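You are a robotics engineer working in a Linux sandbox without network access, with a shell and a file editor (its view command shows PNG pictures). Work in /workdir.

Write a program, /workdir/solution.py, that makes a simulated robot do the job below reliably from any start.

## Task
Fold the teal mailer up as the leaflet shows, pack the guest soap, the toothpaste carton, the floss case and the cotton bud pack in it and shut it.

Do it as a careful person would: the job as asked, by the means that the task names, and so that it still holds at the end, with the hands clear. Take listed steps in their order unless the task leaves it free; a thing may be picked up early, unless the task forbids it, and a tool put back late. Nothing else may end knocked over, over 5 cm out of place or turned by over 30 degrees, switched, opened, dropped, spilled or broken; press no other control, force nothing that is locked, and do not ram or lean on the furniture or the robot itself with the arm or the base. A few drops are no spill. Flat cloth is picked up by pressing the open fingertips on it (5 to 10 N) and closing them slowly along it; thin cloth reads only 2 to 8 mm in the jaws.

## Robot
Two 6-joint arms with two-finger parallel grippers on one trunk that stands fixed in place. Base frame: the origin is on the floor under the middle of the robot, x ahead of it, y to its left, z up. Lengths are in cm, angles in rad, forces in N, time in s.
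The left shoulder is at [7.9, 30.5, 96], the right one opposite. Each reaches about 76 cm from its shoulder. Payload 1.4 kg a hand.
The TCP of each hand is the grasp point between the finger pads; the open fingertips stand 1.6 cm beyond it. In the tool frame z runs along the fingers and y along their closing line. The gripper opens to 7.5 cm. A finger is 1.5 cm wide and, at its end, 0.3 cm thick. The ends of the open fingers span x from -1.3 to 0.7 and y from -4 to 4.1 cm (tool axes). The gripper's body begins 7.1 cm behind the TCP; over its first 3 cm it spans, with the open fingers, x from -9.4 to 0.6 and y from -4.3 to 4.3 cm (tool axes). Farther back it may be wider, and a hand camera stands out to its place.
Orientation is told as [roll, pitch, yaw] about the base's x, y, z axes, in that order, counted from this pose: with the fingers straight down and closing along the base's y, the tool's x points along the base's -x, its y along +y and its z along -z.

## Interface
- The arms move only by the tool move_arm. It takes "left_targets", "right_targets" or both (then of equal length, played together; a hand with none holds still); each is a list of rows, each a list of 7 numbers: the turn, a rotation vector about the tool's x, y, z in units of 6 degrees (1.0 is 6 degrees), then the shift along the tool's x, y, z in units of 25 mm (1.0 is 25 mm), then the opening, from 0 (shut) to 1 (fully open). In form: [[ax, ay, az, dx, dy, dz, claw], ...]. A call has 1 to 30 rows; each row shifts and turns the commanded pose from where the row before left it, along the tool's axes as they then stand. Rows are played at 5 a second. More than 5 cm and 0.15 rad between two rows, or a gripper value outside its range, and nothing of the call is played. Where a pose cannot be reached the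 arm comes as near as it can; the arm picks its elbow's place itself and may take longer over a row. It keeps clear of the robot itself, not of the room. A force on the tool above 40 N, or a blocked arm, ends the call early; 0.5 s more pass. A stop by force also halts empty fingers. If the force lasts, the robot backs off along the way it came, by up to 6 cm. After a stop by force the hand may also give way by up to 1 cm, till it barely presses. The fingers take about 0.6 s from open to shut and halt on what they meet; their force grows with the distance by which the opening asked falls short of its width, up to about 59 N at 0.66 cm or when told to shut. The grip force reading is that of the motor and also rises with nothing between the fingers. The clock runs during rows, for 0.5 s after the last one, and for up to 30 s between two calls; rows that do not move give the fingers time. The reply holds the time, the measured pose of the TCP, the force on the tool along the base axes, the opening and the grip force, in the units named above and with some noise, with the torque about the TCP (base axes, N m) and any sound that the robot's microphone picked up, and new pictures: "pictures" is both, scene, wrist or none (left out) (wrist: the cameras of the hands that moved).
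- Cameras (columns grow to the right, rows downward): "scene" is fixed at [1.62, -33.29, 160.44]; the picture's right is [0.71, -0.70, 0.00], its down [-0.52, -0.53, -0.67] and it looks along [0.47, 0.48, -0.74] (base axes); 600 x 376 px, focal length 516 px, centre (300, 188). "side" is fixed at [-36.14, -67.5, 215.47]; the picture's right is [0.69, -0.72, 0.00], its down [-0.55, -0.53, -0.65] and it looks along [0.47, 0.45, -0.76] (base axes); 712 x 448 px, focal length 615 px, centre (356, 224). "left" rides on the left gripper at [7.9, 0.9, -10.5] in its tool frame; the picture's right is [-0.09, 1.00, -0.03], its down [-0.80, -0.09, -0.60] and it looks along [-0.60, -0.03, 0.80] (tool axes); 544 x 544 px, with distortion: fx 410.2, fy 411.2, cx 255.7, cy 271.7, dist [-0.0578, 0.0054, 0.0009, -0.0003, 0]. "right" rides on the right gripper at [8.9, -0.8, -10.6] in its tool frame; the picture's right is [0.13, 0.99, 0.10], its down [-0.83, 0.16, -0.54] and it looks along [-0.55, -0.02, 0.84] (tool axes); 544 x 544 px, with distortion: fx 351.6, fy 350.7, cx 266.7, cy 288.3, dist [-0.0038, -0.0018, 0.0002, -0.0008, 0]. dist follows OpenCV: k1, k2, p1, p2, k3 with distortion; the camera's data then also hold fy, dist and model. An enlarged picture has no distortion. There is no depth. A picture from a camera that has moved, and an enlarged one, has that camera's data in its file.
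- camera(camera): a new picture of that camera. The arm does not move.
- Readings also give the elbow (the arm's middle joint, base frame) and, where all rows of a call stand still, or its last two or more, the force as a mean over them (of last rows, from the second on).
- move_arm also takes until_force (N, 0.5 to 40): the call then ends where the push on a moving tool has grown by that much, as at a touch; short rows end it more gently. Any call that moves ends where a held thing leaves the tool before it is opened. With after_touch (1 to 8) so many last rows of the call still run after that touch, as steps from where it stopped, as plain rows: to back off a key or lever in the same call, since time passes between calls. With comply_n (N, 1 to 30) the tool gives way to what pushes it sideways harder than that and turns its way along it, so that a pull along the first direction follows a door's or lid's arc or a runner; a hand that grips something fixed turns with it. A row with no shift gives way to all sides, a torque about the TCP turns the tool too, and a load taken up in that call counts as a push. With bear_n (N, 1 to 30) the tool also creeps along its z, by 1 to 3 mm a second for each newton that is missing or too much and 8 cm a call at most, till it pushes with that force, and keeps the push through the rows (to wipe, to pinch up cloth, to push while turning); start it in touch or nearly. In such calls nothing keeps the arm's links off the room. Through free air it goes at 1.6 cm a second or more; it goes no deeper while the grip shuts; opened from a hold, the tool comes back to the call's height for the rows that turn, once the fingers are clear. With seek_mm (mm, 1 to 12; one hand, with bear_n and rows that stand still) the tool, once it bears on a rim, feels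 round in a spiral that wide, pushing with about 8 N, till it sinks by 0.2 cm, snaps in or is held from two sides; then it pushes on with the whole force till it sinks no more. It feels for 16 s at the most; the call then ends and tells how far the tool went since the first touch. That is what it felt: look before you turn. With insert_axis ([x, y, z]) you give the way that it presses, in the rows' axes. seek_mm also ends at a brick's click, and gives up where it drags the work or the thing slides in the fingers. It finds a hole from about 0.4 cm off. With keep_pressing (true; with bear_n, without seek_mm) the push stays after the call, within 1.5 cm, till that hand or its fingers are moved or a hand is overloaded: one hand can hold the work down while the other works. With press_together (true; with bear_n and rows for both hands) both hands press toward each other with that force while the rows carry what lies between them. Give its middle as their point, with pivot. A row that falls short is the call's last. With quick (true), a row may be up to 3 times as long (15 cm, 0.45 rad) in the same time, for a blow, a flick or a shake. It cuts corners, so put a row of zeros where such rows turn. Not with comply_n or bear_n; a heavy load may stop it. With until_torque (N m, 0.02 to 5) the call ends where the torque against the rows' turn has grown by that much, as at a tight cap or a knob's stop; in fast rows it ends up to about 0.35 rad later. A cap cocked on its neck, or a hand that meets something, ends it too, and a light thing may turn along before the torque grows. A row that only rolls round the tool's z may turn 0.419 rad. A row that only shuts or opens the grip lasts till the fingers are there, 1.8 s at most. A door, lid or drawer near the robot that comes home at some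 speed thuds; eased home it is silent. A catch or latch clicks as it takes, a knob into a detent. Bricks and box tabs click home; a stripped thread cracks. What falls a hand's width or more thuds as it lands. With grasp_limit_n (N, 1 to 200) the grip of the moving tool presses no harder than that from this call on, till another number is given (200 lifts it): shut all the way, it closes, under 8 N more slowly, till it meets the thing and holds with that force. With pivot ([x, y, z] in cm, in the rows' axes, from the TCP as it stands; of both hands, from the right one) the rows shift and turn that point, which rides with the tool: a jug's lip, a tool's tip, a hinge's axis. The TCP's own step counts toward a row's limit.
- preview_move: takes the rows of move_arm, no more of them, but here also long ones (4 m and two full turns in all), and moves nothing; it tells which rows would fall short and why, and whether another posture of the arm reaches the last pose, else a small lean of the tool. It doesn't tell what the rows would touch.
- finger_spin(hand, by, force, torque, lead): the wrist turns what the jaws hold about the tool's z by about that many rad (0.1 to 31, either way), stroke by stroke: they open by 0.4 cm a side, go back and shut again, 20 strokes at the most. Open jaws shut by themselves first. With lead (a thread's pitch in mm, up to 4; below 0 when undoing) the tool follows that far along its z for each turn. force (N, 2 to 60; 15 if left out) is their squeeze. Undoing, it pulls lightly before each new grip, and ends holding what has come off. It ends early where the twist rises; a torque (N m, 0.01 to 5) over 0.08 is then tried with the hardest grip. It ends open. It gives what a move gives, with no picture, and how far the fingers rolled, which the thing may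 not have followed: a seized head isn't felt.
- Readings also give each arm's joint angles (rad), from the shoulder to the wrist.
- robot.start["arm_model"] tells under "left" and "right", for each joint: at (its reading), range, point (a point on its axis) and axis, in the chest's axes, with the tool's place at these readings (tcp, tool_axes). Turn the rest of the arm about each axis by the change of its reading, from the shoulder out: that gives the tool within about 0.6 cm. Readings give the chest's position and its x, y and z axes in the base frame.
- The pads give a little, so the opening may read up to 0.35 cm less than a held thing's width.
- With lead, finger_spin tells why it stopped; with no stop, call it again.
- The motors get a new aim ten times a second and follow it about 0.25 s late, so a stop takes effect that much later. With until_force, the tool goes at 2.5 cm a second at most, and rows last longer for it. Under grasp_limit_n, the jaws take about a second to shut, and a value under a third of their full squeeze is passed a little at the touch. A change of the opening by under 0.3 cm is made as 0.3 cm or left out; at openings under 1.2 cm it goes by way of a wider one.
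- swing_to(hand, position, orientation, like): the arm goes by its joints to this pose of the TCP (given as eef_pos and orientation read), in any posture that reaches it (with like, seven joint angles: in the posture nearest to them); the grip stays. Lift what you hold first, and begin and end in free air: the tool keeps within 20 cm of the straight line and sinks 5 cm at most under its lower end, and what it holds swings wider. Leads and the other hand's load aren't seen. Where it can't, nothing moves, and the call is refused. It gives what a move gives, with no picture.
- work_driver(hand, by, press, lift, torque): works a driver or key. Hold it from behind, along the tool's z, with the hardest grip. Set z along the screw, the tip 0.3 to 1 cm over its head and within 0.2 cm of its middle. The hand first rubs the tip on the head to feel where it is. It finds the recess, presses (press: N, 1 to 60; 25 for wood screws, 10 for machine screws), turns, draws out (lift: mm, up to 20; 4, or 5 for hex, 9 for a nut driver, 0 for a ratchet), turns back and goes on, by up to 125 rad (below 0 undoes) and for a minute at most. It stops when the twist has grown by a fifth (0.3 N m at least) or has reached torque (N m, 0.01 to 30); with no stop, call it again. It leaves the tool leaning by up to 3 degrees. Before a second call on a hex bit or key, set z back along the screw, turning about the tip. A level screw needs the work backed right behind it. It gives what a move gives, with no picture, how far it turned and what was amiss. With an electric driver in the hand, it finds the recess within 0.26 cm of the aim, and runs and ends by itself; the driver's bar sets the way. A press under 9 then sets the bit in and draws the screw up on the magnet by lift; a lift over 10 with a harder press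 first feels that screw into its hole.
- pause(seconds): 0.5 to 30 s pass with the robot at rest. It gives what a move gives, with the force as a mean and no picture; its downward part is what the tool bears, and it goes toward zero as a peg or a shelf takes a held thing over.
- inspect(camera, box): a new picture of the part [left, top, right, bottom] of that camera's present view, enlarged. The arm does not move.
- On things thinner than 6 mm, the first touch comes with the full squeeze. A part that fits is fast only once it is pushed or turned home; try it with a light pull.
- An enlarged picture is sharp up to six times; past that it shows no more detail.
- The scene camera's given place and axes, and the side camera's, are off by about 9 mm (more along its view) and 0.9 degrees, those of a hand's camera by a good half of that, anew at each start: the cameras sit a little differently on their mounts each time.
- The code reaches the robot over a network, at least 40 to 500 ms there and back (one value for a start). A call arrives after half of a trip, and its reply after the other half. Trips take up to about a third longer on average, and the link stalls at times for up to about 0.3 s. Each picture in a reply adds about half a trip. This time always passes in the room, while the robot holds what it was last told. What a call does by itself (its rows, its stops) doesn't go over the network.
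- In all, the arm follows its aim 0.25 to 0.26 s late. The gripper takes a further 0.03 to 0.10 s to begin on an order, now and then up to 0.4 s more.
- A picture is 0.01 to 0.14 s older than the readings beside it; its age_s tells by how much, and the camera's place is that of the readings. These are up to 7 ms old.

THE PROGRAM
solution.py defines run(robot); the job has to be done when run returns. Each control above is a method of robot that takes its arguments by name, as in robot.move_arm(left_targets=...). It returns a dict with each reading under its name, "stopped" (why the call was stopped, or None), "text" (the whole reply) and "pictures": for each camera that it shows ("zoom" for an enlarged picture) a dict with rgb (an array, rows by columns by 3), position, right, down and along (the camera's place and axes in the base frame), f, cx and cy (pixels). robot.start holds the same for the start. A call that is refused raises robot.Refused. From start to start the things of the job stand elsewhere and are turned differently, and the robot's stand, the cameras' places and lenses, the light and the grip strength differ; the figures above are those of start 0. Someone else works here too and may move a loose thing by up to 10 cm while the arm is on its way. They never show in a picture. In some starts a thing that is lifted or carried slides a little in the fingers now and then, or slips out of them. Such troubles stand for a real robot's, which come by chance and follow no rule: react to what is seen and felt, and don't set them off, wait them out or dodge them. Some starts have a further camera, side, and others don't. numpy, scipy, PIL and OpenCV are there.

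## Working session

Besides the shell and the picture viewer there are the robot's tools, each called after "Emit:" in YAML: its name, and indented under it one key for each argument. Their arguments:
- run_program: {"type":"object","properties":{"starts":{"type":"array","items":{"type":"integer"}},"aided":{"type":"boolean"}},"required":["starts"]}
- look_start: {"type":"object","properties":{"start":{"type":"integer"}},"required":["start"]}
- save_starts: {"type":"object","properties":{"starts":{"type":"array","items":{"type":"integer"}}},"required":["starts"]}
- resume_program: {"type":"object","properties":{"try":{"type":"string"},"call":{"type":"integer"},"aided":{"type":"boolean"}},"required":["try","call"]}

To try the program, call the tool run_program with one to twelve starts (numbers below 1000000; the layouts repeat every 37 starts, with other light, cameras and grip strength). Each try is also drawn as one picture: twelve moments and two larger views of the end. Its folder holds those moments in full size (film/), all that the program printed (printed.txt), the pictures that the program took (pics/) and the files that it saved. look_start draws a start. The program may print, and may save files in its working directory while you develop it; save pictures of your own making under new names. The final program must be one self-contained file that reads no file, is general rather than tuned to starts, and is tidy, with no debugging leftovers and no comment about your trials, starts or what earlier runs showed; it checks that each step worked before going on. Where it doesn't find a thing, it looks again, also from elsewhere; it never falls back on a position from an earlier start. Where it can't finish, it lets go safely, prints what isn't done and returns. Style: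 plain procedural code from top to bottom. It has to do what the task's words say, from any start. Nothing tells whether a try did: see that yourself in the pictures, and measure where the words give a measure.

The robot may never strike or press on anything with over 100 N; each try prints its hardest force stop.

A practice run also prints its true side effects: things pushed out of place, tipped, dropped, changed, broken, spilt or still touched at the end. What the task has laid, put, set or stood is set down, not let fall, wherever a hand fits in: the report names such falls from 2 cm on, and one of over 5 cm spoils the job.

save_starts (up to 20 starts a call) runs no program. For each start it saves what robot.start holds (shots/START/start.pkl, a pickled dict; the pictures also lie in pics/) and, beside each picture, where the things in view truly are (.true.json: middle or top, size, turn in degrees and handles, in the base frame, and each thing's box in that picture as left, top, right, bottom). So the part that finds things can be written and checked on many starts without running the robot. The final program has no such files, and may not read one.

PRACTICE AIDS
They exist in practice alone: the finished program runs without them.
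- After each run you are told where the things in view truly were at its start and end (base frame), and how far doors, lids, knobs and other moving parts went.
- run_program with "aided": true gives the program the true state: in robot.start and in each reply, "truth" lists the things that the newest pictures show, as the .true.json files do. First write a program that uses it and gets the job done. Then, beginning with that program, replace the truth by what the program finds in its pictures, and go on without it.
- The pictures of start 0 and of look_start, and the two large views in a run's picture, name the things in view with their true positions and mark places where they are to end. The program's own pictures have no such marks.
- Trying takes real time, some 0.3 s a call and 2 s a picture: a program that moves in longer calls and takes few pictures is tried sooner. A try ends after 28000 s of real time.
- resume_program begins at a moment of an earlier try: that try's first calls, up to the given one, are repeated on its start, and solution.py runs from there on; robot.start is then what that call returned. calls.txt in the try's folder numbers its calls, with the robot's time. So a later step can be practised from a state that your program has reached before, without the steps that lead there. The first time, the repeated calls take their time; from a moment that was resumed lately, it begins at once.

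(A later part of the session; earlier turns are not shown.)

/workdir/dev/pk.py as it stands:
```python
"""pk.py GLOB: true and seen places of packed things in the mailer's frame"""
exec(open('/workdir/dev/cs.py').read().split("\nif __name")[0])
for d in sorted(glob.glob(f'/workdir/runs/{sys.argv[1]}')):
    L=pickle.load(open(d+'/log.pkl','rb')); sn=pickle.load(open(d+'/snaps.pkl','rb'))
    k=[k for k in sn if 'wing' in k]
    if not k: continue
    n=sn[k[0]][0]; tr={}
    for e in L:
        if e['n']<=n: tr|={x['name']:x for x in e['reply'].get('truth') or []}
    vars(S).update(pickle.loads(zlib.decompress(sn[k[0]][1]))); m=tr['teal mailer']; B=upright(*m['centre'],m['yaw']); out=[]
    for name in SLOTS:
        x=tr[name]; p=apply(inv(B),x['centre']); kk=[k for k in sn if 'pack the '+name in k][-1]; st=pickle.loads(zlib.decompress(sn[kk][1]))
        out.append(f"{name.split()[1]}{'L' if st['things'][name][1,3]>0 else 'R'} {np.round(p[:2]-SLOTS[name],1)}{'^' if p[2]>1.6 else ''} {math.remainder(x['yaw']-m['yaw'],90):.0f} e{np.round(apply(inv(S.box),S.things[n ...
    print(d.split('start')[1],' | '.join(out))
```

Emit:
run_program:
  starts: [39,42,46,48,51,53,54,56,40,43,50,52]
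  aided: true

```text
start 39: the program ran to its end; ended at 1544 s after 759 calls; force stops 0; side effects: none; picture: runs/083_start39/film.png
truly, at the start (base frame, cm): teal mailer middle [44.3, 0.1, 73.8], turned -86.0 degrees; guest soap middle [57.4, 19.9, 74.6], turned 105.0 degrees; teal mailer inside top [44.7, 0.2, 73.9], turned -86.0 degrees; toothpaste carton middle [43.6, 29.6, 74.6], turned 152.0 degrees; floss case middle [37.9, -30.4, 74.5], turned 31.0 degrees; cotton bud pack middle [35.0, -24.1, 74.5], turned -172.0 degrees; teal mailer right front ear middle [36.3, -13.0, 73.8], turned to -0.0 degrees (shut 90.0, open 0.0); teal mailer right inner wall middle [45.6, -19.9, 73.8], turned to 0.0 degrees (shut 90.0, open 0.0); teal mailer right wall top middle [45.4, -16.6, 73.8], turned to 0.0 degrees (shut 90.0, open 0.0); teal mailer right outer wall middle [45.2, -13.2, 73.8], turned to -0.0 degrees (shut 90.0, open 0.0); teal mailer right back ear middle [53.9, -11.8, 73.8], turned to 0.0 degrees (shut 90.0, open 0.0); teal mailer front wall middle [35.4, -0.5, 73.8], turned to 0.0 degrees (shut 90.0, open 0.0); teal mailer back wall middle [53.2, 0.8, 73.8], turned to -0.0 degrees (shut 90.0, open 0.0); teal mailer right lid wing middle [62.8, -10.1, 73.8], turned to 0.0 degrees (shut 90.0, open 0.0); teal mailer left front ear middle [34.6, 12.1, 73.8], turned to -0.0 degrees (shut 90.0, open 0.0); teal mailer lid middle [62.0, 1.4, 73.8], turned to -0.0 degrees (shut 90.0, open 0.0)
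truly, at the end (base frame, cm): teal mailer middle [40.7, 0.0, 73.8], turned -91.0 degrees; guest soap middle [43.6, 4.5, 74.9], turned 91.0 degrees; teal mailer inside top [41.1, 0.0, 73.9], turned -91.0 degrees; toothpaste carton middle [38.8, 3.0, 74.9], turned 91.0 degrees; floss case middle [37.9, -4.6, 74.8], turned 90.0 degrees; cotton bud pack middle [43.6, -3.6, 74.8], turned -92.0 degrees
truly, parts that move: teal mailer right front ear turns from 90 (shut) to 0 (open) degrees: -0 at the start, -27.9 to 172 on the way, 89.5 at the end; teal mailer right inner wall turns from 90 (shut) to 0 (open) degrees: 0 at the start, 0 to 110.3 on the way, 85.9 at the end; teal mailer right wall top turns from 90 (shut) to 0 (open) degrees: 0 at the start, 0 to 98.7 on the way, 93.4 at the end; teal mailer right outer wall turns from 90 (shut) to 0 (open) degrees: -0 at the start, -0 to 90.5 on the way, 89.6 at the end; teal mailer right back ear turns from 90 (shut) to 0 (open) degrees: 0 at the start, -14.5 to 172 on the way, 89.5 at the end; teal mailer front wall turns from 90 (shut) to 0 (open) degrees: 0 at the start, 0 to 146.8 on the way, 89.3 at the end; teal mailer back wall turns from 90 (shut) to 0 (open) degrees: -0 at the start, -0 to 147.2 on the way, 91 at the end; teal mailer right lid wing turns from 90 (shut) to 0 (open) degrees: 0 at the start, 0 to 172 on the way, 94.7 at the end
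The mailer is folded, packed and shut.
calls 759 pics 195 real 1845 retries ['fold the right back ear', 'fold the left wing']

start 42: the program ran to its end; ended at 1466 s after 692 calls; force stops 0; side effects: none; picture: runs/083_start42/film.png
truly, at the start (base frame, cm): teal mailer middle [47.9, 13.7, 73.8], turned -173.0 degrees; guest soap middle [43.8, 33.0, 74.6], turned -107.0 degrees; teal mailer inside top [48.0, 13.3, 73.9], turned -173.0 degrees; toothpaste carton middle [36.7, 49.1, 74.6], turned -56.0 degrees; floss case middle [31.4, -7.9, 74.5], turned 111.0 degrees; cotton bud pack middle [65.1, -17.0, 74.5], turned 30.0 degrees; teal mailer right lid wing middle [38.8, -5.4, 73.8], turned to 0.0 degrees (shut 90.0, open 0.0); teal mailer right back ear middle [36.5, 3.4, 73.8], turned to 0.0 degrees (shut 90.0, open 0.0); teal mailer right inner wall middle [28.0, 11.2, 73.8], turned to 0.0 degrees (shut 90.0, open 0.0); teal mailer right wall top middle [31.3, 11.6, 73.8], turned to -0.0 degrees (shut 90.0, open 0.0); teal mailer right front ear middle [34.3, 20.9, 73.8], turned to -0.0 degrees (shut 90.0, open 0.0); teal mailer right outer wall middle [34.6, 12.0, 73.8], turned to -0.0 degrees (shut 90.0, open 0.0); teal mailer front wall middle [46.8, 22.6, 73.8], turned to 0.0 degrees (shut 90.0, open 0.0); teal mailer lid middle [50.2, -3.9, 73.8], turned to -0.0 degrees (shut 90.0, open 0.0); teal mailer back wall middle [49.1, 4.8, 73.8], turned to -0.0 degrees (shut 90.0, open 0.0); teal mailer tuck flap middle [51.2, -12.3, 73.8], turned to -0.0 degrees (shut 90.0, open 0.0)
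truly, at the end (base frame, cm): teal mailer middle [40.5, 0.1, 73.8], turned -90.0 degrees; guest soap middle [43.3, 4.3, 74.9], turned 91.0 degrees; teal mailer inside top [40.9, 0.1, 73.9], turned -90.0 degrees; toothpaste carton middle [38.6, 2.6, 74.9], turned -88.0 degrees; floss case middle [38.0, -4.9, 74.8], turned -178.0 degrees; cotton bud pack middle [43.7, -3.6, 74.8], turned 89.0 degrees
truly, parts that move: teal mailer right lid wing turns from 90 (shut) to 0 (open) degrees: 0 at the start, 0 to 172 on the way, 94.3 at the end; teal mailer right back ear turns from 90 (shut) to 0 (open) degrees: 0 at the start, -48.9 to 172 on the way, 89.5 at the end; teal mailer right inner wall turns from 90 (shut) to 0 (open) degrees: 0 at the start, 0 to 110.9 on the way, 99.1 at the end; teal mailer right wall top turns from 90 (shut) to 0 (open) degrees: -0 at the start, -0 to 98.9 on the way, 80.1 at the end; teal mailer right front ear turns from 90 (shut) to 0 (open) degrees: -0 at the start, -27.9 to 172 on the way, 89.5 at the end; teal mailer right outer wall turns from 90 (shut) to 0 (open) degrees: -0 at the start, -0 to 90.5 on the way, 89.6 at the end; teal mailer front wall turns from 90 (shut) to 0 (open) degrees: 0 at the start, 0 to 146.6 on the way, 89.4 at the end; teal mailer lid turns from 90 (shut) to 0 (open) degrees: -0 at the start, -45.5 to 91.5 on the way, 91.4 at the end
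The mailer is folded, packed and shut.
calls 692 pics 177 real 1763 retries []

start 46: the program ran to its end; ended at 1507 s after 768 calls; force stops 0; side effects: none; picture: runs/083_start46/film.png
truly, at the start (base frame, cm): teal mailer middle [53.1, 9.4, 73.9], turned 48.0 degrees; guest soap middle [69.4, -10.4, 74.7], turned -122.0 degrees; teal mailer inside top [52.8, 9.7, 74.0], turned 48.0 degrees; toothpaste carton middle [67.1, 38.7, 74.7], turned 122.0 degrees; floss case middle [52.6, 40.7, 74.6], turned -77.0 degrees; cotton bud pack middle [39.8, -18.3, 74.6], turned -139.0 degrees; teal mailer left inner wall middle [39.8, -5.6, 73.9], turned to 0.0 degrees (shut 90.0, open 0.0); teal mailer left back ear middle [38.1, 5.8, 73.9], turned to 0.0 degrees (shut 90.0, open 0.0); teal mailer left wall top middle [42.0, -3.1, 73.9], turned to 0.0 degrees (shut 90.0, open 0.0); teal mailer left lid wing middle [32.2, 12.7, 73.9], turned to 0.0 degrees (shut 90.0, open 0.0); teal mailer left outer wall middle [44.2, -0.6, 73.9], turned to -0.0 degrees (shut 90.0, open 0.0); teal mailer left front ear middle [51.3, -5.9, 73.9], turned to -0.0 degrees (shut 90.0, open 0.0); teal mailer back wall middle [46.4, 15.4, 73.9], turned to -0.0 degrees (shut 90.0, open 0.0); teal mailer lid middle [39.8, 21.2, 73.9], turned to -0.0 degrees (shut 90.0, open 0.0); teal mailer tuck flap middle [33.5, 26.8, 73.9], turned to -0.0 degrees (shut 90.0, open 0.0); teal mailer front wall middle [59.8, 3.5, 73.9], turned to 0.0 degrees (shut 90.0, open 0.0)
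truly, at the end (base frame, cm): teal mailer middle [40.2, -0.1, 73.9], turned -89.0 degrees; guest soap middle [42.9, 4.0, 75.0], turned -89.0 degrees; teal mailer inside top [40.6, -0.1, 74.0], turned -89.0 degrees; toothpaste carton middle [38.2, 2.6, 75.0], turned 91.0 degrees; floss case middle [37.8, -5.8, 74.9], turned 180.0 degrees; cotton bud pack middle [43.3, -3.7, 74.9], turned -89.0 degrees
truly, parts that move: teal mailer left inner wall turns from 90 (shut) to 0 (open) degrees: 0 at the start, 0 to 110.4 on the way, 89.9 at the end; teal mailer left back ear turns from 90 (shut) to 0 (open) degrees: 0 at the start, -27.9 to 172 on the way, 89.5 at the end; teal mailer left wall top turns from 90 (shut) to 0 (open) degrees: 0 at the start, -0.2 to 98.2 on the way, 89.4 at the end; teal mailer left lid wing turns from 90 (shut) to 0 (open) degrees: 0 at the start, 0 to 172 on the way, 93.8 at the end; teal mailer left outer wall turns from 90 (shut) to 0 (open) degrees: -0 at the start, -1.1 to 90.4 on the way, 89.6 at the end; teal mailer left front ear turns from 90 (shut) to 0 (open) degrees: -0 at the start, -28.5 to 171.9 on the way, 89.6 at the end; teal mailer back wall turns from 90 (shut) to 0 (open) degrees: -0 at the start, -0 to 146.7 on the way, 90.8 at the end; teal mailer lid turns from 90 (shut) to 0 (open) degrees: -0 at the start, -40.3 to 91.3 on the way, 89.9 at the end
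The mailer is folded, packed and shut.
calls 768 pics 199 real 1770 retries ['set the cotton bud pack aside', 'set the toothpaste carton aside', 'set the toothpaste carton aside', 'set the guest soap aside', 'set the guest soap aside', 'set the guest soap aside', 'set the guest soap aside', 'pack the cotton bud pack']

start 48: the program ran to its end; ended at 1832 s after 776 calls; force stops 0; side effects: none; picture: runs/083_start48/film.png
truly, at the start (base frame, cm): teal mailer middle [40.8, 15.2, 74.6], turned -96.0 degrees; guest soap middle [52.3, -12.4, 75.4], turned 160.0 degrees; teal mailer inside top [41.2, 15.1, 74.7], turned -96.0 degrees; toothpaste carton middle [52.0, 52.0, 75.4], turned 142.0 degrees; floss case middle [30.3, -14.5, 75.3], turned 41.0 degrees; cotton bud pack middle [31.4, 42.5, 75.3], turned -15.0 degrees; teal mailer left front ear middle [33.4, 28.7, 74.6], turned to -0.0 degrees (shut 90.0, open 0.0); teal mailer right front ear middle [30.6, 3.6, 74.6], turned to -0.0 degrees (shut 90.0, open 0.0); teal mailer front wall middle [31.9, 16.2, 74.6], turned to 0.0 degrees (shut 90.0, open 0.0); teal mailer right wall top middle [38.9, -1.5, 74.6], turned to 0.0 degrees (shut 90.0, open 0.0); teal mailer left outer wall middle [42.3, 28.5, 74.6], turned to -0.0 degrees (shut 90.0, open 0.0); teal mailer right outer wall middle [39.3, 1.9, 74.6], turned to -0.0 degrees (shut 90.0, open 0.0); teal mailer right inner wall middle [38.5, -4.8, 74.6], turned to 0.0 degrees (shut 90.0, open 0.0); teal mailer left wall top middle [42.7, 31.9, 74.6], turned to -0.0 degrees (shut 90.0, open 0.0); teal mailer left inner wall middle [43.0, 35.2, 74.6], turned to -0.0 degrees (shut 90.0, open 0.0); teal mailer left back ear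 middle [50.9, 26.7, 74.6], turned to 0.0 degrees (shut 90.0, open 0.0)
truly, at the end (base frame, cm): teal mailer middle [40.2, -0.4, 74.6], turned -90.0 degrees; guest soap middle [42.5, 3.6, 75.7], turned -90.0 degrees; teal mailer inside top [40.6, -0.4, 74.7], turned -90.0 degrees; toothpaste carton middle [37.9, 2.1, 75.7], turned 91.0 degrees; floss case middle [37.9, -5.7, 75.6], turned 91.0 degrees; cotton bud pack middle [43.2, -4.1, 75.6], turned -90.0 degrees
truly, parts that move: teal mailer left front ear turns from 90 (shut) to 0 (open) degrees: -0 at the start, -25.8 to 171.9 on the way, 89.6 at the end; teal mailer right front ear turns from 90 (shut) to 0 (open) degrees: -0 at the start, -25.8 to 172 on the way, 89.5 at the end; teal mailer front wall turns from 90 (shut) to 0 (open) degrees: 0 at the start, 0 to 145.6 on the way, 89.4 at the end; teal mailer right wall top turns from 90 (shut) to 0 (open) degrees: 0 at the start, -0.2 to 98.7 on the way, 93.3 at the end; teal mailer left outer wall turns from 90 (shut) to 0 (open) degrees: -0 at the start, -0 to 90.4 on the way, 89.6 at the end; teal mailer right outer wall turns from 90 (shut) to 0 (open) degrees: -0 at the start, -0 to 90.5 on the way, 89.6 at the end; teal mailer right inner wall turns from 90 (shut) to 0 (open) degrees: 0 at the start, 0 to 110.8 on the way, 86 at the end; teal mailer left wall top turns from 90 (shut) to 0 (open) degrees: -0 at the start, -0.2 to 99.1 on the way, 92.8 at the end
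The mailer is folded, packed and shut.
calls 776 pics 199 real 2044 retries ['fold the left wing', 'fold the left wing']

start 51: the program ran to its end; ended at 1644 s after 767 calls; force stops 0; side effects: none; picture: runs/083_start51/film.png
truly, at the start (base frame, cm): teal mailer middle [45.2, -3.1, 74.3], turned -47.0 degrees; guest soap middle [48.7, -27.3, 75.2], turned -113.0 degrees; teal mailer inside top [45.5, -2.8, 74.5], turned -47.0 degrees; toothpaste carton middle [44.5, 27.5, 75.2], turned 108.0 degrees; floss case middle [33.1, -27.2, 75.0], turned 40.0 degrees; cotton bud pack middle [38.7, 23.2, 75.1], turned -78.0 degrees; teal mailer left inner wall middle [31.6, 11.7, 74.3], turned to 0.0 degrees (shut 90.0, open 0.0); teal mailer left wall top middle [33.9, 9.2, 74.3], turned to 0.0 degrees (shut 90.0, open 0.0); teal mailer left outer wall middle [36.2, 6.7, 74.3], turned to -0.0 degrees (shut 90.0, open 0.0); teal mailer front wall middle [38.6, -9.2, 74.3], turned to 0.0 degrees (shut 90.0, open 0.0); teal mailer left front ear middle [30.2, 0.2, 74.3], turned to -0.0 degrees (shut 90.0, open 0.0); teal mailer left back ear middle [43.2, 12.1, 74.3], turned to 0.0 degrees (shut 90.0, open 0.0); teal mailer right front ear middle [47.3, -18.4, 74.3], turned to -0.0 degrees (shut 90.0, open 0.0); teal mailer left lid wing middle [50.6, 17.4, 74.3], turned to 0.0 degrees (shut 90.0, open 0.0); teal mailer back wall middle [51.8, 2.9, 74.3], turned to -0.0 degrees (shut 90.0, open 0.0); teal mailer right outer wall middle [54.3, -13.0, 74.3], turned to -0.0 degrees (shut 90.0, open 0.0)
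truly, at the end (base frame, cm): teal mailer middle [40.9, 0.5, 74.3], turned -89.0 degrees; guest soap middle [43.7, 4.7, 75.5], turned -89.0 degrees; teal mailer inside top [41.3, 0.5, 74.5], turned -89.0 degrees; toothpaste carton middle [38.9, 3.0, 75.5], turned 91.0 degrees; floss case middle [38.5, -4.7, 75.3], turned -173.0 degrees; cotton bud pack middle [44.1, -3.2, 75.4], turned -87.0 degrees
truly, parts that move: teal mailer left inner wall turns from 90 (shut) to 0 (open) degrees: 0 at the start, 0 to 110.4 on the way, 88.4 at the end; teal mailer left wall top turns from 90 (shut) to 0 (open) degrees: 0 at the start, -0.4 to 98.3 on the way, 91 at the end; teal mailer left outer wall turns from 90 (shut) to 0 (open) degrees: -0 at the start, -0 to 90.5 on the way, 89.6 at the end; teal mailer front wall turns from 90 (shut) to 0 (open) degrees: 0 at the start, 0 to 145.1 on the way, 89.3 at the end; teal mailer left front ear turns from 90 (shut) to 0 (open) degrees: -0 at the start, -24.5 to 171.9 on the way, 89.7 at the end; teal mailer left back ear turns from 90 (shut) to 0 (open) degrees: 0 at the start, -32.7 to 172 on the way, 89.5 at the end; teal mailer right front ear turns from 90 (shut) to 0 (open) degrees: -0 at the start, -24.5 to 172 on the way, 89.5 at the end; teal mailer left lid wing turns from 90 (shut) to 0 (open) degrees: 0 at the start, 0 to 172 on the way, 94.3 at the end
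The mailer is folded, packed and shut.
calls 767 pics 202 real 1875 retries ['pack the floss case', 'pack the cotton bud pack']

start 53: the program ran to its end; ended at 1424 s after 709 calls; force stops 0; side effects: none; picture: runs/083_start53/film.png
truly, at the start (base frame, cm): teal mailer middle [40.8, 7.9, 73.8], turned -107.0 degrees; guest soap middle [71.6, -8.0, 74.7], turned -172.0 degrees; teal mailer inside top [41.2, 7.8, 74.0], turned -107.0 degrees; toothpaste carton middle [55.9, 34.5, 74.7], turned 126.0 degrees; floss case middle [45.6, 50.3, 74.5], turned -66.0 degrees; cotton bud pack middle [36.1, -19.7, 74.6], turned -71.0 degrees; teal mailer left front ear middle [36.0, 22.5, 73.8], turned to -0.0 degrees (shut 90.0, open 0.0); teal mailer right front ear middle [28.8, -1.7, 73.8], turned to -0.0 degrees (shut 90.0, open 0.0); teal mailer right wall top middle [36.0, -8.2, 73.8], turned to 0.0 degrees (shut 90.0, open 0.0); teal mailer right inner wall middle [35.1, -11.4, 73.8], turned to 0.0 degrees (shut 90.0, open 0.0); teal mailer right outer wall middle [37.0, -5.0, 73.8], turned to -0.0 degrees (shut 90.0, open 0.0); teal mailer front wall middle [32.3, 10.4, 73.8], turned to 0.0 degrees (shut 90.0, open 0.0); teal mailer left outer wall middle [44.6, 20.7, 73.8], turned to -0.0 degrees (shut 90.0, open 0.0); teal mailer left wall top middle [45.6, 24.0, 73.8], turned to 0.0 degrees (shut 90.0, open 0.0); teal mailer left inner wall middle [46.6, 27.2, 73.8], turned to 0.0 degrees (shut 90.0, open 0.0); teal mailer right back ear middle [45.7, -6.7, 73.8], turned to 0.0 degrees (shut 90.0, open 0.0)
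truly, at the end (base frame, cm): teal mailer middle [41.9, 0.5, 73.8], turned -89.0 degrees; guest soap middle [44.7, 4.9, 75.0], turned -89.0 degrees; teal mailer inside top [42.3, 0.5, 74.0], turned -89.0 degrees; toothpaste carton middle [39.8, 2.9, 75.0], turned 92.0 degrees; floss case middle [39.8, -5.4, 74.8], turned -179.0 degrees; cotton bud pack middle [45.1, -3.5, 74.9], turned 91.0 degrees
truly, parts that move: teal mailer left front ear turns from 90 (shut) to 0 (open) degrees: -0 at the start, -23.3 to 171.9 on the way, 89.6 at the end; teal mailer right front ear turns from 90 (shut) to 0 (open) degrees: -0 at the start, -23.3 to 172 on the way, 89.5 at the end; teal mailer right wall top turns from 90 (shut) to 0 (open) degrees: 0 at the start, -0.6 to 99.1 on the way, 92.4 at the end; teal mailer right inner wall turns from 90 (shut) to 0 (open) degrees: 0 at the start, 0 to 110.9 on the way, 86.9 at the end; teal mailer right outer wall turns from 90 (shut) to 0 (open) degrees: -0 at the start, -0 to 90.5 on the way, 89.6 at the end; teal mailer front wall turns from 90 (shut) to 0 (open) degrees: 0 at the start, 0 to 144.7 on the way, 89.3 at the end; teal mailer left outer wall turns from 90 (shut) to 0 (open) degrees: -0 at the start, -0 to 90.4 on the way, 89.6 at the end; teal mailer left wall top turns from 90 (shut) to 0 (open) degrees: 0 at the start, -0.4 to 97.8 on the way, 93.3 at the end
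The mailer is folded, packed and shut.
calls 709 pics 184 real 1763 retries ['set the guest soap aside']

start 54: the program ran to its end; ended at 1528 s after 751 calls; force stops 0; side effects: none; picture: runs/083_start54/film.png
truly, at the start (base frame, cm): teal mailer middle [40.9, 0.4, 75.1], turned -95.0 degrees; guest soap middle [57.0, -22.8, 75.9], turned 168.0 degrees; teal mailer inside top [41.3, 0.3, 75.2], turned -95.0 degrees; toothpaste carton middle [49.2, -33.0, 75.9], turned 66.0 degrees; floss case middle [53.7, 22.1, 75.8], turned 169.0 degrees; cotton bud pack middle [42.5, 32.0, 75.8], turned -46.0 degrees; teal mailer left front ear middle [33.2, 13.7, 75.1], turned to -0.0 degrees (shut 90.0, open 0.0); teal mailer left outer wall middle [42.1, 13.7, 75.1], turned to -0.0 degrees (shut 90.0, open 0.0); teal mailer front wall middle [32.0, 1.2, 75.1], turned to 0.0 degrees (shut 90.0, open 0.0); teal mailer left wall top middle [42.4, 17.1, 75.1], turned to 0.0 degrees (shut 90.0, open 0.0); teal mailer left inner wall middle [42.7, 20.4, 75.1], turned to 0.0 degrees (shut 90.0, open 0.0); teal mailer left back ear middle [50.8, 12.2, 75.1], turned to 0.0 degrees (shut 90.0, open 0.0); teal mailer back wall middle [49.8, -0.4, 75.1], turned to -0.0 degrees (shut 90.0, open 0.0); teal mailer right front ear middle [31.0, -11.4, 75.1], turned to -0.0 degrees (shut 90.0, open 0.0); teal mailer right outer wall middle [39.7, -13.0, 75.1], turned to -0.0 degrees (shut 90.0, open 0.0); teal mailer left lid wing middle [59.7, 10.2, 75.1], turned to 0.0 degrees (shut 90.0, open 0.0)
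truly, at the end (base frame, cm): teal mailer middle [40.9, 0.5, 75.1], turned -89.0 degrees; guest soap middle [43.6, 4.9, 76.2], turned -87.0 degrees; teal mailer inside top [41.3, 0.5, 75.2], turned -89.0 degrees; toothpaste carton middle [38.8, 3.4, 76.2], turned 88.0 degrees; floss case middle [38.9, -5.4, 76.1], turned 95.0 degrees; cotton bud pack middle [44.3, -3.1, 76.1], turned -89.0 degrees
truly, parts that move: teal mailer left front ear turns from 90 (shut) to 0 (open) degrees: -0 at the start, -27.7 to 170.2 on the way, 89.5 at the end; teal mailer left outer wall turns from 90 (shut) to 0 (open) degrees: -0 at the start, -0 to 90.4 on the way, 89.6 at the end; teal mailer front wall turns from 90 (shut) to 0 (open) degrees: 0 at the start, 0 to 146.2 on the way, 89.4 at the end; teal mailer left wall top turns from 90 (shut) to 0 (open) degrees: 0 at the start, 0 to 98.9 on the way, 93.7 at the end; teal mailer left inner wall turns from 90 (shut) to 0 (open) degrees: 0 at the start, 0 to 109.4 on the way, 85.6 at the end; teal mailer left back ear turns from 90 (shut) to 0 (open) degrees: 0 at the start, -33.9 to 172 on the way, 89.5 at the end; teal mailer back wall turns from 90 (shut) to 0 (open) degrees: -0 at the start, -0 to 148.2 on the way, 90.8 at the end; teal mailer right front ear turns from 90 (shut) to 0 (open) degrees: -0 at the start, -27.7 to 171.9 on the way, 89.5 at the end
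The mailer is folded, packed and shut.
calls 751 pics 193 real 1796 retries []

start 56: the program ran to its end; ended at 1456 s after 720 calls; force stops 0; side effects: none; picture: runs/083_start56/film.png
truly, at the start (base frame, cm): teal mailer middle [38.4, 15.6, 73.4], turned -96.0 degrees; guest soap middle [41.1, -14.6, 74.3], turned -66.0 degrees; teal mailer inside top [38.8, 15.6, 73.6], turned -96.0 degrees; toothpaste carton middle [51.6, 34.2, 74.3], turned 102.0 degrees; floss case middle [59.8, -8.0, 74.1], turned -79.0 degrees; cotton bud pack middle [54.9, 47.3, 74.2], turned -49.0 degrees; teal mailer left front ear middle [31.0, 29.1, 73.4], turned to -0.0 degrees (shut 90.0, open 0.0); teal mailer left inner wall middle [40.6, 35.6, 73.4], turned to 0.0 degrees (shut 90.0, open 0.0); teal mailer left wall top middle [40.2, 32.3, 73.4], turned to 0.0 degrees (shut 90.0, open 0.0); teal mailer left outer wall middle [39.9, 28.9, 73.4], turned to -0.0 degrees (shut 90.0, open 0.0); teal mailer front wall middle [29.5, 16.6, 73.4], turned to 0.0 degrees (shut 90.0, open 0.0); teal mailer right inner wall middle [36.2, -4.4, 73.4], turned to 0.0 degrees (shut 90.0, open 0.0); teal mailer left back ear middle [48.6, 27.2, 73.4], turned to 0.0 degrees (shut 90.0, open 0.0)
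truly, at the end (base frame, cm): teal mailer middle [42.7, 0.6, 73.4], turned -89.0 degrees; guest soap middle [45.3, 4.6, 74.6], turned -89.0 degrees; teal mailer inside top [43.1, 0.6, 73.6], turned -89.0 degrees; toothpaste carton middle [40.6, 3.3, 74.6], turned 92.0 degrees; floss case middle [40.3, -4.9, 74.4], turned 5.0 degrees; cotton bud pack middle [45.8, -3.2, 74.5], turned -89.0 degrees
truly, parts that move: teal mailer left front ear turns from 90 (shut) to 0 (open) degrees: -0 at the start, -17 to 171.9 on the way, 89.5 at the end; teal mailer left inner wall turns from 90 (shut) to 0 (open) degrees: 0 at the start, 0 to 109.5 on the way, 89.6 at the end; teal mailer left wall top turns from 90 (shut) to 0 (open) degrees: 0 at the start, -0.1 to 94.7 on the way, 89.7 at the end; teal mailer left outer wall turns from 90 (shut) to 0 (open) degrees: -0 at the start, -0 to 90.7 on the way, 89.5 at the end; teal mailer front wall turns from 90 (shut) to 0 (open) degrees: 0 at the start, 0 to 142.3 on the way, 89.3 at the end; teal mailer right inner wall turns from 90 (shut) to 0 (open) degrees: 0 at the start, 0 to 110.2 on the way, 85.9 at the end; teal mailer left back ear turns from 90 (shut) to 0 (open) degrees: 0 at the start, -13.2 to 172 on the way, 89.5 at the end; teal mailer right front ear turns from 90 (shut) to 0 (open) degrees: -0 at the start, -17 to 172 on the way, 89.5 at the end
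The mailer is folded, packed and shut.
calls 720 pics 183 real 1773 retries []

start 40: the program ran to its end; ended at 1479 s after 727 calls; force stops 0; side effects: none; picture: runs/083_start40/film.png
truly, at the start (base frame, cm): teal mailer middle [39.7, -1.1, 73.2], turned -119.0 degrees; guest soap middle [22.7, 35.7, 74.0], turned 25.0 degrees; teal mailer inside top [40.0, -1.3, 73.3], turned -119.0 degrees; toothpaste carton middle [40.9, -28.2, 74.0], turned 98.0 degrees; floss case middle [23.8, -25.5, 73.9], turned 95.0 degrees; cotton bud pack middle [46.6, 29.8, 73.9], turned -55.0 degrees; teal mailer right outer wall middle [33.2, -12.8, 73.2], turned to -0.0 degrees (shut 90.0, open 0.0); teal mailer right wall top middle [31.5, -15.8, 73.2], turned to 0.0 degrees (shut 90.0, open 0.0); teal mailer right inner wall middle [29.9, -18.7, 73.2], turned to 0.0 degrees (shut 90.0, open 0.0); teal mailer right front ear middle [25.8, -7.9, 73.2], turned to -0.0 degrees (shut 90.0, open 0.0); teal mailer right back ear middle [41.3, -16.4, 73.2], turned to 0.0 degrees (shut 90.0, open 0.0); teal mailer front wall middle [31.9, 3.2, 73.2], turned to 0.0 degrees (shut 90.0, open 0.0); teal mailer left front ear middle [38.1, 14.2, 73.2], turned to -0.0 degrees (shut 90.0, open 0.0); teal mailer back wall middle [47.5, -5.5, 73.2], turned to -0.0 degrees (shut 90.0, open 0.0); teal mailer right lid wing middle [49.7, -19.8, 73.2], turned to 0.0 degrees (shut 90.0, open 0.0); teal mailer left outer wall middle [46.2, 10.6, 73.2], turned to -0.0 degrees (shut 90.0, open 0.0)
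truly, at the end (base frame, cm): teal mailer middle [39.9, 0.1, 73.2], turned -90.0 degrees; guest soap middle [42.6, 4.6, 74.3], turned -89.0 degrees; teal mailer inside top [40.3, 0.1, 73.3], turned -90.0 degrees; toothpaste carton middle [37.9, 3.1, 74.3], turned -91.0 degrees; floss case middle [37.6, -4.7, 74.2], turned 94.0 degrees; cotton bud pack middle [43.1, -3.7, 74.2], turned -91.0 degrees
truly, parts that move: teal mailer right outer wall turns from 90 (shut) to 0 (open) degrees: -0 at the start, -0 to 90.4 on the way, 89.5 at the end; teal mailer right wall top turns from 90 (shut) to 0 (open) degrees: 0 at the start, -0.5 to 98.4 on the way, 89.7 at the end; teal mailer right inner wall turns from 90 (shut) to 0 (open) degrees: 0 at the start, 0 to 107.6 on the way, 89.7 at the end; teal mailer right front ear turns from 90 (shut) to 0 (open) degrees: -0 at the start, -28.4 to 167.9 on the way, 89.5 at the end; teal mailer right back ear turns from 90 (shut) to 0 (open) degrees: 0 at the start, -26.8 to 170.5 on the way, 89.5 at the end; teal mailer front wall turns from 90 (shut) to 0 (open) degrees: 0 at the start, 0 to 147.1 on the way, 89.3 at the end; teal mailer left front ear turns from 90 (shut) to 0 (open) degrees: -0 at the start, -28.4 to 169.5 on the way, 89.5 at the end; teal mailer back wall turns from 90 (shut) to 0 (open) degrees: -0 at the start, -0 to 145.9 on the way, 91 at the end
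The mailer is folded, packed and shut.
calls 727 pics 193 real 1789 retries []

start 43: the program ran to its end; ended at 1638 s after 726 calls; force stops 0; side effects: none; picture: runs/083_start43/film.png
truly, at the start (base frame, cm): teal mailer middle [44.5, 4.7, 73.3], turned -155.0 degrees; guest soap middle [64.9, -36.7, 74.2], turned 57.0 degrees; teal mailer inside top [44.7, 4.3, 73.5], turned -155.0 degrees; toothpaste carton middle [60.5, 33.5, 74.2], turned -46.0 degrees; floss case middle [32.0, 24.9, 74.0], turned -123.0 degrees; cotton bud pack middle [34.7, -20.1, 74.1], turned 63.0 degrees; teal mailer right back ear middle [36.8, -8.6, 73.3], turned to 0.0 degrees (shut 90.0, open 0.0); teal mailer right wall top middle [29.3, -2.4, 73.3], turned to -0.0 degrees (shut 90.0, open 0.0); teal mailer right inner wall middle [26.3, -3.8, 73.3], turned to -0.0 degrees (shut 90.0, open 0.0); teal mailer right outer wall middle [32.4, -0.9, 73.3], turned to -0.0 degrees (shut 90.0, open 0.0); teal mailer right lid wing middle [41.6, -16.3, 73.3], turned to 0.0 degrees (shut 90.0, open 0.0); teal mailer right front ear middle [29.4, 7.4, 73.3], turned to -0.0 degrees (shut 90.0, open 0.0); teal mailer back wall middle [48.3, -3.4, 73.3], turned to -0.0 degrees (shut 90.0, open 0.0); teal mailer lid middle [52.0, -11.4, 73.3], turned to -0.0 degrees (shut 90.0, open 0.0); teal mailer front wall middle [40.8, 12.8, 73.3], turned to 0.0 degrees (shut 90.0, open 0.0); teal mailer tuck flap middle [55.5, -19.0, 73.3], turned to -0.0 degrees (shut 90.0, open 0.0)
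truly, at the end (base frame, cm): teal mailer middle [41.7, 0.0, 73.3], turned -90.0 degrees; guest soap middle [44.4, 4.3, 74.5], turned 91.0 degrees; teal mailer inside top [42.1, 0.0, 73.5], turned -90.0 degrees; toothpaste carton middle [39.6, 2.8, 74.5], turned -89.0 degrees; floss case middle [39.4, -5.9, 74.3], turned -179.0 degrees; cotton bud pack middle [45.2, -3.2, 74.4], turned 90.0 degrees
truly, parts that move: teal mailer right back ear turns from 90 (shut) to 0 (open) degrees: 0 at the start, -24.5 to 172 on the way, 89.5 at the end; teal mailer right wall top turns from 90 (shut) to 0 (open) degrees: -0 at the start, -0 to 98.8 on the way, 93.5 at the end; teal mailer right inner wall turns from 90 (shut) to 0 (open) degrees: -0 at the start, -0 to 110.4 on the way, 85.9 at the end; teal mailer right outer wall turns from 90 (shut) to 0 (open) degrees: -0 at the start, -0 to 90.5 on the way, 89.6 at the end; teal mailer right lid wing turns from 90 (shut) to 0 (open) degrees: 0 at the start, 0 to 172 on the way, 95.2 at the end; teal mailer right front ear turns from 90 (shut) to 0 (open) degrees: -0 at the start, -23.3 to 172 on the way, 89.5 at the end; teal mailer back wall turns from 90 (shut) to 0 (open) degrees: -0 at the start, -0 to 145.1 on the way, 91 at the end; teal mailer lid turns from 90 (shut) to 0 (open) degrees: -0 at the start, -37 to 91.3 on the way, 91.2 at the end
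The mailer is folded, packed and shut.
calls 726 pics 191 real 1913 retries ['set the guest soap aside', 'set the guest soap aside']

start 50: the program ran to its end; ended at 1503 s after 713 calls; force stops 0; side effects: none; picture: runs/083_start50/film.png
truly, at the start (base frame, cm): teal mailer middle [38.6, -5.8, 73.5], turned -102.0 degrees; guest soap middle [58.6, 24.4, 74.3], turned 3.0 degrees; teal mailer inside top [39.0, -5.9, 73.6], turned -102.0 degrees; toothpaste carton middle [52.8, -42.7, 74.3], turned 146.0 degrees; floss case middle [55.1, -30.3, 74.2], turned 95.0 degrees; cotton bud pack middle [34.8, 28.8, 74.2], turned 159.0 degrees; teal mailer right wall top middle [35.1, -22.2, 73.5], turned to 0.0 degrees (shut 90.0, open 0.0); teal mailer right inner wall middle [34.4, -25.5, 73.5], turned to 0.0 degrees (shut 90.0, open 0.0); teal mailer right outer wall middle [35.8, -18.9, 73.5], turned to -0.0 degrees (shut 90.0, open 0.0); teal mailer right front ear middle [27.4, -16.3, 73.5], turned to -0.0 degrees (shut 90.0, open 0.0); teal mailer right back ear middle [44.6, -20.0, 73.5], turned to 0.0 degrees (shut 90.0, open 0.0); teal mailer left front ear middle [32.6, 8.4, 73.5], turned to -0.0 degrees (shut 90.0, open 0.0); teal mailer front wall middle [29.9, -4.0, 73.5], turned to 0.0 degrees (shut 90.0, open 0.0); teal mailer left outer wall middle [41.4, 7.3, 73.5], turned to -0.0 degrees (shut 90.0, open 0.0); teal mailer left wall top middle [42.1, 10.6, 73.5], turned to 0.0 degrees (shut 90.0, open 0.0); teal mailer back wall middle [47.4, -7.6, 73.5], turned to -0.0 degrees (shut 90.0, open 0.0)
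truly, at the end (base frame, cm): teal mailer middle [41.0, -0.1, 73.5], turned -90.0 degrees; guest soap middle [43.7, 4.1, 74.6], turned -89.0 degrees; teal mailer inside top [41.4, -0.1, 73.6], turned -90.0 degrees; toothpaste carton middle [38.7, 2.8, 74.6], turned -91.0 degrees; floss case middle [38.8, -5.4, 74.5], turned -179.0 degrees; cotton bud pack middle [44.1, -3.6, 74.5], turned 93.0 degrees
truly, parts that move: teal mailer right wall top turns from 90 (shut) to 0 (open) degrees: 0 at the start, -0.4 to 99.2 on the way, 93.4 at the end; teal mailer right inner wall turns from 90 (shut) to 0 (open) degrees: 0 at the start, 0 to 109 on the way, 85.9 at the end; teal mailer right outer wall turns from 90 (shut) to 0 (open) degrees: -0 at the start, -0 to 90.4 on the way, 89.6 at the end; teal mailer right front ear turns from 90 (shut) to 0 (open) degrees: -0 at the start, -27.9 to 172 on the way, 89.5 at the end; teal mailer right back ear turns from 90 (shut) to 0 (open) degrees: 0 at the start, -27.9 to 169 on the way, 89.5 at the end; teal mailer left front ear turns from 90 (shut) to 0 (open) degrees: -0 at the start, -27.9 to 171.3 on the way, 89.5 at the end; teal mailer front wall turns from 90 (shut) to 0 (open) degrees: 0 at the start, 0 to 146.7 on the way, 89.4 at the end; teal mailer left outer wall turns from 90 (shut) to 0 (open) degrees: -0 at the start, -0 to 90.4 on the way, 89.6 at the end
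The mailer is folded, packed and shut.
calls 713 pics 185 real 1802 retries []

start 52: the program ran to its end; ended at 1573 s after 747 calls; force stops 0; side effects: none; picture: runs/083_start52/film.png
truly, at the start (base frame, cm): teal mailer middle [43.2, 2.8, 73.5], turned -106.0 degrees; guest soap middle [46.4, -27.1, 74.3], turned 170.0 degrees; teal mailer inside top [43.6, 2.7, 73.6], turned -106.0 degrees; toothpaste carton middle [44.7, 46.2, 74.3], turned 146.0 degrees; floss case middle [58.5, -31.3, 74.2], turned 87.0 degrees; cotton bud pack middle [33.3, 28.2, 74.2], turned -55.0 degrees; teal mailer left front ear middle [38.1, 17.4, 73.5], turned to -0.0 degrees (shut 90.0, open 0.0); teal mailer front wall middle [34.6, 5.3, 73.5], turned to 0.0 degrees (shut 90.0, open 0.0); teal mailer left outer wall middle [46.8, 15.7, 73.5], turned to -0.0 degrees (shut 90.0, open 0.0); teal mailer left wall top middle [47.8, 19.0, 73.5], turned to 0.0 degrees (shut 90.0, open 0.0); teal mailer left inner wall middle [48.7, 22.2, 73.5], turned to 0.0 degrees (shut 90.0, open 0.0); teal mailer right front ear middle [31.3, -6.9, 73.5], turned to -0.0 degrees (shut 90.0, open 0.0); teal mailer left back ear middle [55.1, 12.6, 73.5], turned to 0.0 degrees (shut 90.0, open 0.0); teal mailer back wall middle [51.8, 0.4, 73.5], turned to -0.0 degrees (shut 90.0, open 0.0); teal mailer right outer wall middle [39.5, -10.0, 73.5], turned to -0.0 degrees (shut 90.0, open 0.0); teal mailer right inner wall middle [37.7, -16.5, 73.5], turned to 0.0 degrees (shut 90.0, open 0.0)
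truly, at the end (base frame, cm): teal mailer middle [40.8, -0.2, 73.5], turned -90.0 degrees; guest soap middle [43.4, 4.2, 74.6], turned -88.0 degrees; teal mailer inside top [41.2, -0.2, 73.6], turned -90.0 degrees; toothpaste carton middle [38.7, 2.3, 74.6], turned 91.0 degrees; floss case middle [38.3, -5.1, 74.5], turned -174.0 degrees; cotton bud pack middle [43.9, -4.1, 74.5], turned -89.0 degrees
truly, parts that move: teal mailer left front ear turns from 90 (shut) to 0 (open) degrees: -0 at the start, -23.6 to 172 on the way, 89.6 at the end; teal mailer front wall turns from 90 (shut) to 0 (open) degrees: 0 at the start, 0 to 144.8 on the way, 89.4 at the end; teal mailer left outer wall turns from 90 (shut) to 0 (open) degrees: -0 at the start, -0 to 90.4 on the way, 89.6 at the end; teal mailer left wall top turns from 90 (shut) to 0 (open) degrees: 0 at the start, -1 to 98.2 on the way, 90.2 at the end; teal mailer left inner wall turns from 90 (shut) to 0 (open) degrees: 0 at the start, 0 to 108 on the way, 89.1 at the end; teal mailer right front ear turns from 90 (shut) to 0 (open) degrees: -0 at the start, -23.6 to 172 on the way, 89.5 at the end; teal mailer left back ear turns from 90 (shut) to 0 (open) degrees: 0 at the start, -43 to 171.1 on the way, 89.5 at the end; teal mailer back wall turns from 90 (shut) to 0 (open) degrees: -0 at the start, -0 to 150.4 on the way, 91.3 at the end
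The mailer is folded, packed and shut.
calls 747 pics 195 real 1861 retries ['fold the right wing']
```

```bash
cd /workdir; grep "FAILED\|!!\|~~" runs/083*/log.txt | cut -c1-230 | head -50; python3 dev/pk.py '083*'; cat src/90_dev.py | head -90
```

```text
runs/083_start39/log.txt:  ~~ 471 click, click
runs/083_start39/log.txt:  ~~ 527 click, click
runs/083_start40/log.txt:  ~~ 467 click, click
runs/083_start40/log.txt:  ~~ 518 click, click
runs/083_start42/log.txt:  ~~ 427 click, click
runs/083_start42/log.txt:  ~~ 480 click, click
runs/083_start43/log.txt:  !! 102 stopped in row 4 (right hand): the held thing left the tool; the commanded pose is now the measured one []
runs/083_start43/log.txt:  FAILED 102 Failed('a move was cut short: stopped in row 4 (right hand): the held thing left the tool; the commanded pose is now the measured one') ['set_aside:1704', 'lay_down:1626', 'carry_to:1610', 'br
runs/083_start43/log.txt:  ~~ 455 click, click
runs/083_start43/log.txt:  ~~ 513 click, click
runs/083_start46/log.txt:  FAILED 340 Failed('there is no clear way for the left arm') ['turn_box:1926', 'park:669', 'travel:625']
runs/083_start46/log.txt:  ~~ 476 click, click
runs/083_start46/log.txt:  ~~ 528 click, click
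runs/083_start46/log.txt:  !! 619 stopped in row 6 (right hand): the held thing left the tool; the commanded pose is now the measured one []
runs/083_start46/log.txt:  FAILED 619 Failed('a move was cut short: stopped in row 6 (right hand): the held thing left the tool; the commanded pose is now the measured one') ['pack:2172', 'put_in:2149', 'bring:1593', 'go:301', 'fo
runs/083_start48/log.txt:  ~~ 468 click, click
runs/083_start48/log.txt:  ~~ 523 click, click
runs/083_start48/log.txt:  FAILED 678 Failed('the mailer is not seen as it should be') ['fold_wing:2193', 'hold_front:2187', 'look:2400', 'look:1179']
runs/083_start50/log.txt:  ~~ 451 click, click
runs/083_start50/log.txt:  ~~ 504 click, click
runs/083_start51/log.txt:  ~~ 459 click, click
runs/083_start51/log.txt:  ~~ 520 click, click
runs/083_start51/log.txt:  !! 597 stopped in row 1 (right hand): the held thing left the tool; the commanded pose is now the measured one []
runs/083_start51/log.txt:  FAILED 597 Failed('a move was cut short: stopped in row 1 (right hand): the held thing left the tool; the commanded pose is now the measured one') ['pack:2172', 'put_in:2149', 'bring:1593', 'go:301', 'fo
runs/083_start52/log.txt:  ~~ 466 click, click
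runs/083_start52/log.txt:  ~~ 516 click, click
runs/083_start53/log.txt:  ~~ 448 click, click
runs/083_start53/log.txt:  ~~ 499 click, click
runs/083_start54/log.txt:  ~~ 483 click, click
runs/083_start54/log.txt:  ~~ 540 click, click
runs/083_start56/log.txt:  ~~ 447 click, click
runs/083_start56/log.txt:  ~~ 502 click, click
39 soapL [-0.4  0.2] 1 e[ 0.1 -0.2] | cartonL [-0.4  0.5] 1 e[0.3 0.1] | caseR [-0.6 -0.4] 0 e[-0.1  1.2] | budR [-0.3 -0.1] -1 e[0.  0.4]
40 soapL [-0.3 -0.2] 1 e[-0.  -0.1] | cartonR [-0.2  0.3] 0 e[-0.   0.1] | caseR [-0.4 -0. ] 4 e[-0.   0.8] | budL [-0.1 -0. ] -1 e[0.3 0.5]
42 soapL [-0.1  0.1] 0 e[-0.  -0.2] | cartonL [0.2 0.3] 1 e[0.  0.1] | caseR [-0.3 -0.2] 1 e[-0.2  0.9] | budR [-0.1 -0.1] -2 e[-0.2  0.2]
43 soapR [-0.1 -0. ] 1 e[ 0.  -0.4] | cartonL [-0.   0.3] 0 e[ 0. -0.] | caseL [0.6 0.1] 1 e[-0.2  0.5] | budR [-0.6  0.3] -1 e[-0.   0.1]
46 soapR [ 0.2 -0. ] 0 e[-0.   0.1] | cartonL [0.1 0.3] 0 e[-0.1  0. ] | caseL [ 0.6 -0.1] -1 e[-0.3  0.4] | budR [-0.1 -0.1] 0 e[-0.2  0.3]
48 soapR [ 0.2 -0.4] 1 e[-0.1  0.2] | cartonL [0.3 0.1] 2 e[-0.   0.1] | caseR [ 0.1 -0.1] 5 e[-0.3  0.9] | budL [-0.1 -0.1] 1 e[0.1 0.3]
50 soapL [-0.  -0.1] 1 e[-0.   0.2] | cartonR [-0.2  0.1] -2 e[-0.1  0.2] | caseR [-0.  -0.1] 6 e[-0.4  0.7] | budL [-0.3 -0.1] 2 e[0.2 0.5]
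51 soapR [0.1 0.1] 0 e[-0.1 -0. ] | cartonL [0.3 0.3] 0 e[0.1 0.3] | caseR [-0.1 -0.2] 7 e[-0.4  1. ] | budL [-0.1 -0.1] 2 e[0.1 0.5]
52 soapR [-0.2 -0.1] 1 e[-0.1  0. ] | cartonL [0.3 0.2] 1 e[0.2 0.2] | caseR [-0.3 -0.2] 6 e[-0.1  0.9] | budL [0.1 0. ] 1 e[0.1 0.3]
53 soapR [-0.2  0.2] -1 e[-0.1  0.2] | cartonL [0.2 0.4] 1 e[-0.  0.] | caseL [ 0.5 -0. ] -1 e[-0.1  0.5] | budR [ 0.2 -0. ] -1 e[-0.2  0.3]
54 soapR [-0.1  0.2] 1 e[-0.  -0.1] | cartonR [-0.1  0.3] -3 e[-0.3  0.2] | caseL [0.6 0.3] 4 e[-0.1  0.5] | budL [-0.1  0.2] 0 e[-0.   0.3]
56 soapR [ 0.2 -0. ] 0 e[-0.1  0.1] | cartonL [0.1 0.3] 1 e[0.  0.2] | caseR [ 0.2 -0.1] 5 e[-0.2  0.6] | budL [-0. -0.] 0 e[0.1 0.4]


# ---------------------------------------------------------------- dev harness
import pickle, base64, zlib, traceback, os, time
np.set_printoptions(precision=2, suppress=True, linewidth=200)
DEV = SimpleNamespace(n=0, log=[], snaps={}, lines=[], truth={}, skip=None, stop=None, t0=time.time(), retries=[], pics=0)
SHORT = {'front wall': 'front', 'back wall': 'back', 'tuck flap': 'flap', 'lid': 'lid'}
for _s in ('left ', 'right '):
    SHORT.update({_s + a: _s + b for a, b in (('front ear', 'front ear'), ('back ear', 'back ear'), ('outer wall', 'outer'), ('wall top', 'rim'), ('inner wall', 'inner'), ('lid wing', 'wing'))})
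def note(*a): DEV.lines.append(' '.join(str(x) for x in a))
def _slim(o):
    if isinstance(o, dict): return {k: (np.broadcast_to(np.uint8(0), v.shape) if k == 'rgb' else _slim(v)) for k, v in o.items() if k != 'truth'}
    if isinstance(o, SimpleNamespace): return SimpleNamespace(**_slim(vars(o)))
    if isinstance(o, list): return [_slim(v) for v in o]
    return o
def state(): return zlib.compress(pickle.dumps(_slim({k: v for k, v in vars(S).items() if k != 'robot'})), 1)
def wrapped(f):
    g = globals()[f.__name__]
    return lambda *a, **k: f(g, *a, **k)
@wrapped
def call(real, name, **arguments):
    DEV.n += 1
    reply = real(name, **arguments)
    if "left_eef_pos" in reply:
        if reply['stopped'] or any('reach' in k for k in reply): note('  !!', DEV.n, reply['stopped'], [str(reply[k])[:200] for k in reply if 'reach' in k])
        if reply.get('heard'): note('  ~~', DEV.n, reply['heard'])
    DEV.truth.update({x['name']: x for x in reply.get('truth') or []})
    e = dict(n=DEV.n, name=name, reply=dict(reply), last={k: v for k, v in S.reply.items() if k != 'pictures'}, aim={h: a.aim_joints for h, a in S.arm.items()},
             by='>'.join(f.name for f in traceback.extract_stack()[:-2] if f.filename == call.__code__.co_filename and f.name not in ('<lambda>', 'run', 'insist', 'follow', 'play', 'counted')))
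    if reply.get('pictures'):
        e['state'] = state(); DEV.pics += 1
        e['reply']['pictures'] = {c: dict(p, rgb=None, png=cv2.imencode('.png', p['rgb'])[1]) for c, p in reply['pictures'].items()}
    DEV.log.append(e)
    return reply
def mark(tag):
    DEV.snaps[tag] = (DEV.n, state())
    note(f'== {tag}: call {DEV.n} t={S.reply["time_s"]}')
def brief(a): return ' '.join(f"{k.replace('right ', 'R').replace('left ', 'L').replace(' ear', 'E')}={v}" for k, v in a.items())
def true_angles(): return {SHORT[k[12:]]: x['now'] for k, x in DEV.truth.items() if 'now' in x}
@wrapped
def look(real, folded=None, **k):
    DEV.truth, n, before = {}, DEV.n, S.box
    real(folded, **k)
    m, a = DEV.truth.get('teal mailer'), true_angles()
    d = inv(before) @ S.box
    text = f'   look[{n + 1}-{DEV.n}] {DEV.fit} at {S.box[0, 3]:.1f},{S.box[1, 3]:.1f},{yaw_of(S.box):.0f} moved {d[0, 3]:.1f},{d[1, 3]:.1f},{yaw_of(d):.0f}'
    if m:
        e = S.box[:3, 3] - m['centre'] - S.gauge
        text += f' err {e[0]:.1f},{e[1]:.1f},{wrap(yaw_of(S.box) - m["yaw"]):.0f}' + (f' TILT {m["tilt"]}' if m['tilt'] else '')
    note(text, brief({p: f'{v:.0f}/{a[p]:.0f}' if p in a else f'{v:.0f}' for p, v in S.angles.items() if p in (folded or ()) or p in a and abs(a[p] - v) > 3.5 or p in S.loose and 0.01 < abs(v) < 13 and 'ear' not in p}))
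    DEV.log[-1]['look'] = dict(first=n + 1, folded=folded, options=k, box=S.box, angles=dict(S.angles), truth=DEV.truth)
@wrapped
def interpret(real, views, *a):
    fit = real(views, *a); DEV.fit = ''.join(v.name[:2] for v in views) + f' q{fit[0]:.2f}'
    return fit
def thing_error(name):
    T, x = S.things[name], DEV.truth.get(name)
    text = f'{name.split()[1]} {T[0, 3]:.1f},{T[1, 3]:.1f},{yaw_of(T):.0f}'
    if x: e = T[:3, 3] - x['centre'] - S.gauge; text += f' err {e[0]:.1f},{e[1]:.1f},{math.remainder(yaw_of(T) - x["yaw"], 90):.0f}' + (f' TILT {x["tilt"]}' if x.get('tilt') else '')
    return text
@wrapped
def sight_thing(real, hand, name):
    DEV.truth = {}; ok = real(hand, name); note(f'   sight[{DEV.n}]', ok, thing_error(name)); return ok
@wrapped
def find_things(real, names):
    DEV.truth = {}; real(names); note(f'   found[{DEV.n}]', ' | '.join(thing_error(n) for n in names))
@wrapped
def survey(real, count):
    if DEV.skip: return
    DEV.truth = {}; real(count); m = DEV.truth.get('teal mailer')
    S.gauge = S.box[:3, 3] - m['centre'] if m else np.zeros(3)
    note(f'   survey[{DEV.n}]', S.box[:3, 3], round(yaw_of(S.box), 1), m and m['yaw'], 'gauge', S.gauge, 'views', [len(a.views) for a in S.arm.values()], usable_cameras()[2:])
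@wrapped
def lead(real, hand, *a):
    real(hand, *a); peek('lead', hand)
@wrapped
def prise(real, *a):
    r = real(*a); note(f'   prise {r:.0f}'); return r
@wrapped
def press_on(real, hand, hinge, *a):
    real(hand, hinge, *a); note(f'   pressed to {pushed_angle(hand, hinge):.0f} r {polar(hinge, tip_of(hand))[0]:.1f}')
@wrapped
def begin(real, robot):
    if not RESUME: return real(robot)
    DEV.n, DEV.skip = RESUME[0], RESUME[2].split('#')[0]; vars(S).update(pickle.loads(zlib.decompress(base64.b64decode(RESUME[1])))); S.robot = robot
    if 'left_eef_pos' in robot.start: S.reply = robot.start
    S.balls = {}; [vars(S).setdefault(k, []) for k in ('pushes', 'tried')]
    if 'resumed' in globals(): resumed()
@wrapped
def look_around(real):
```

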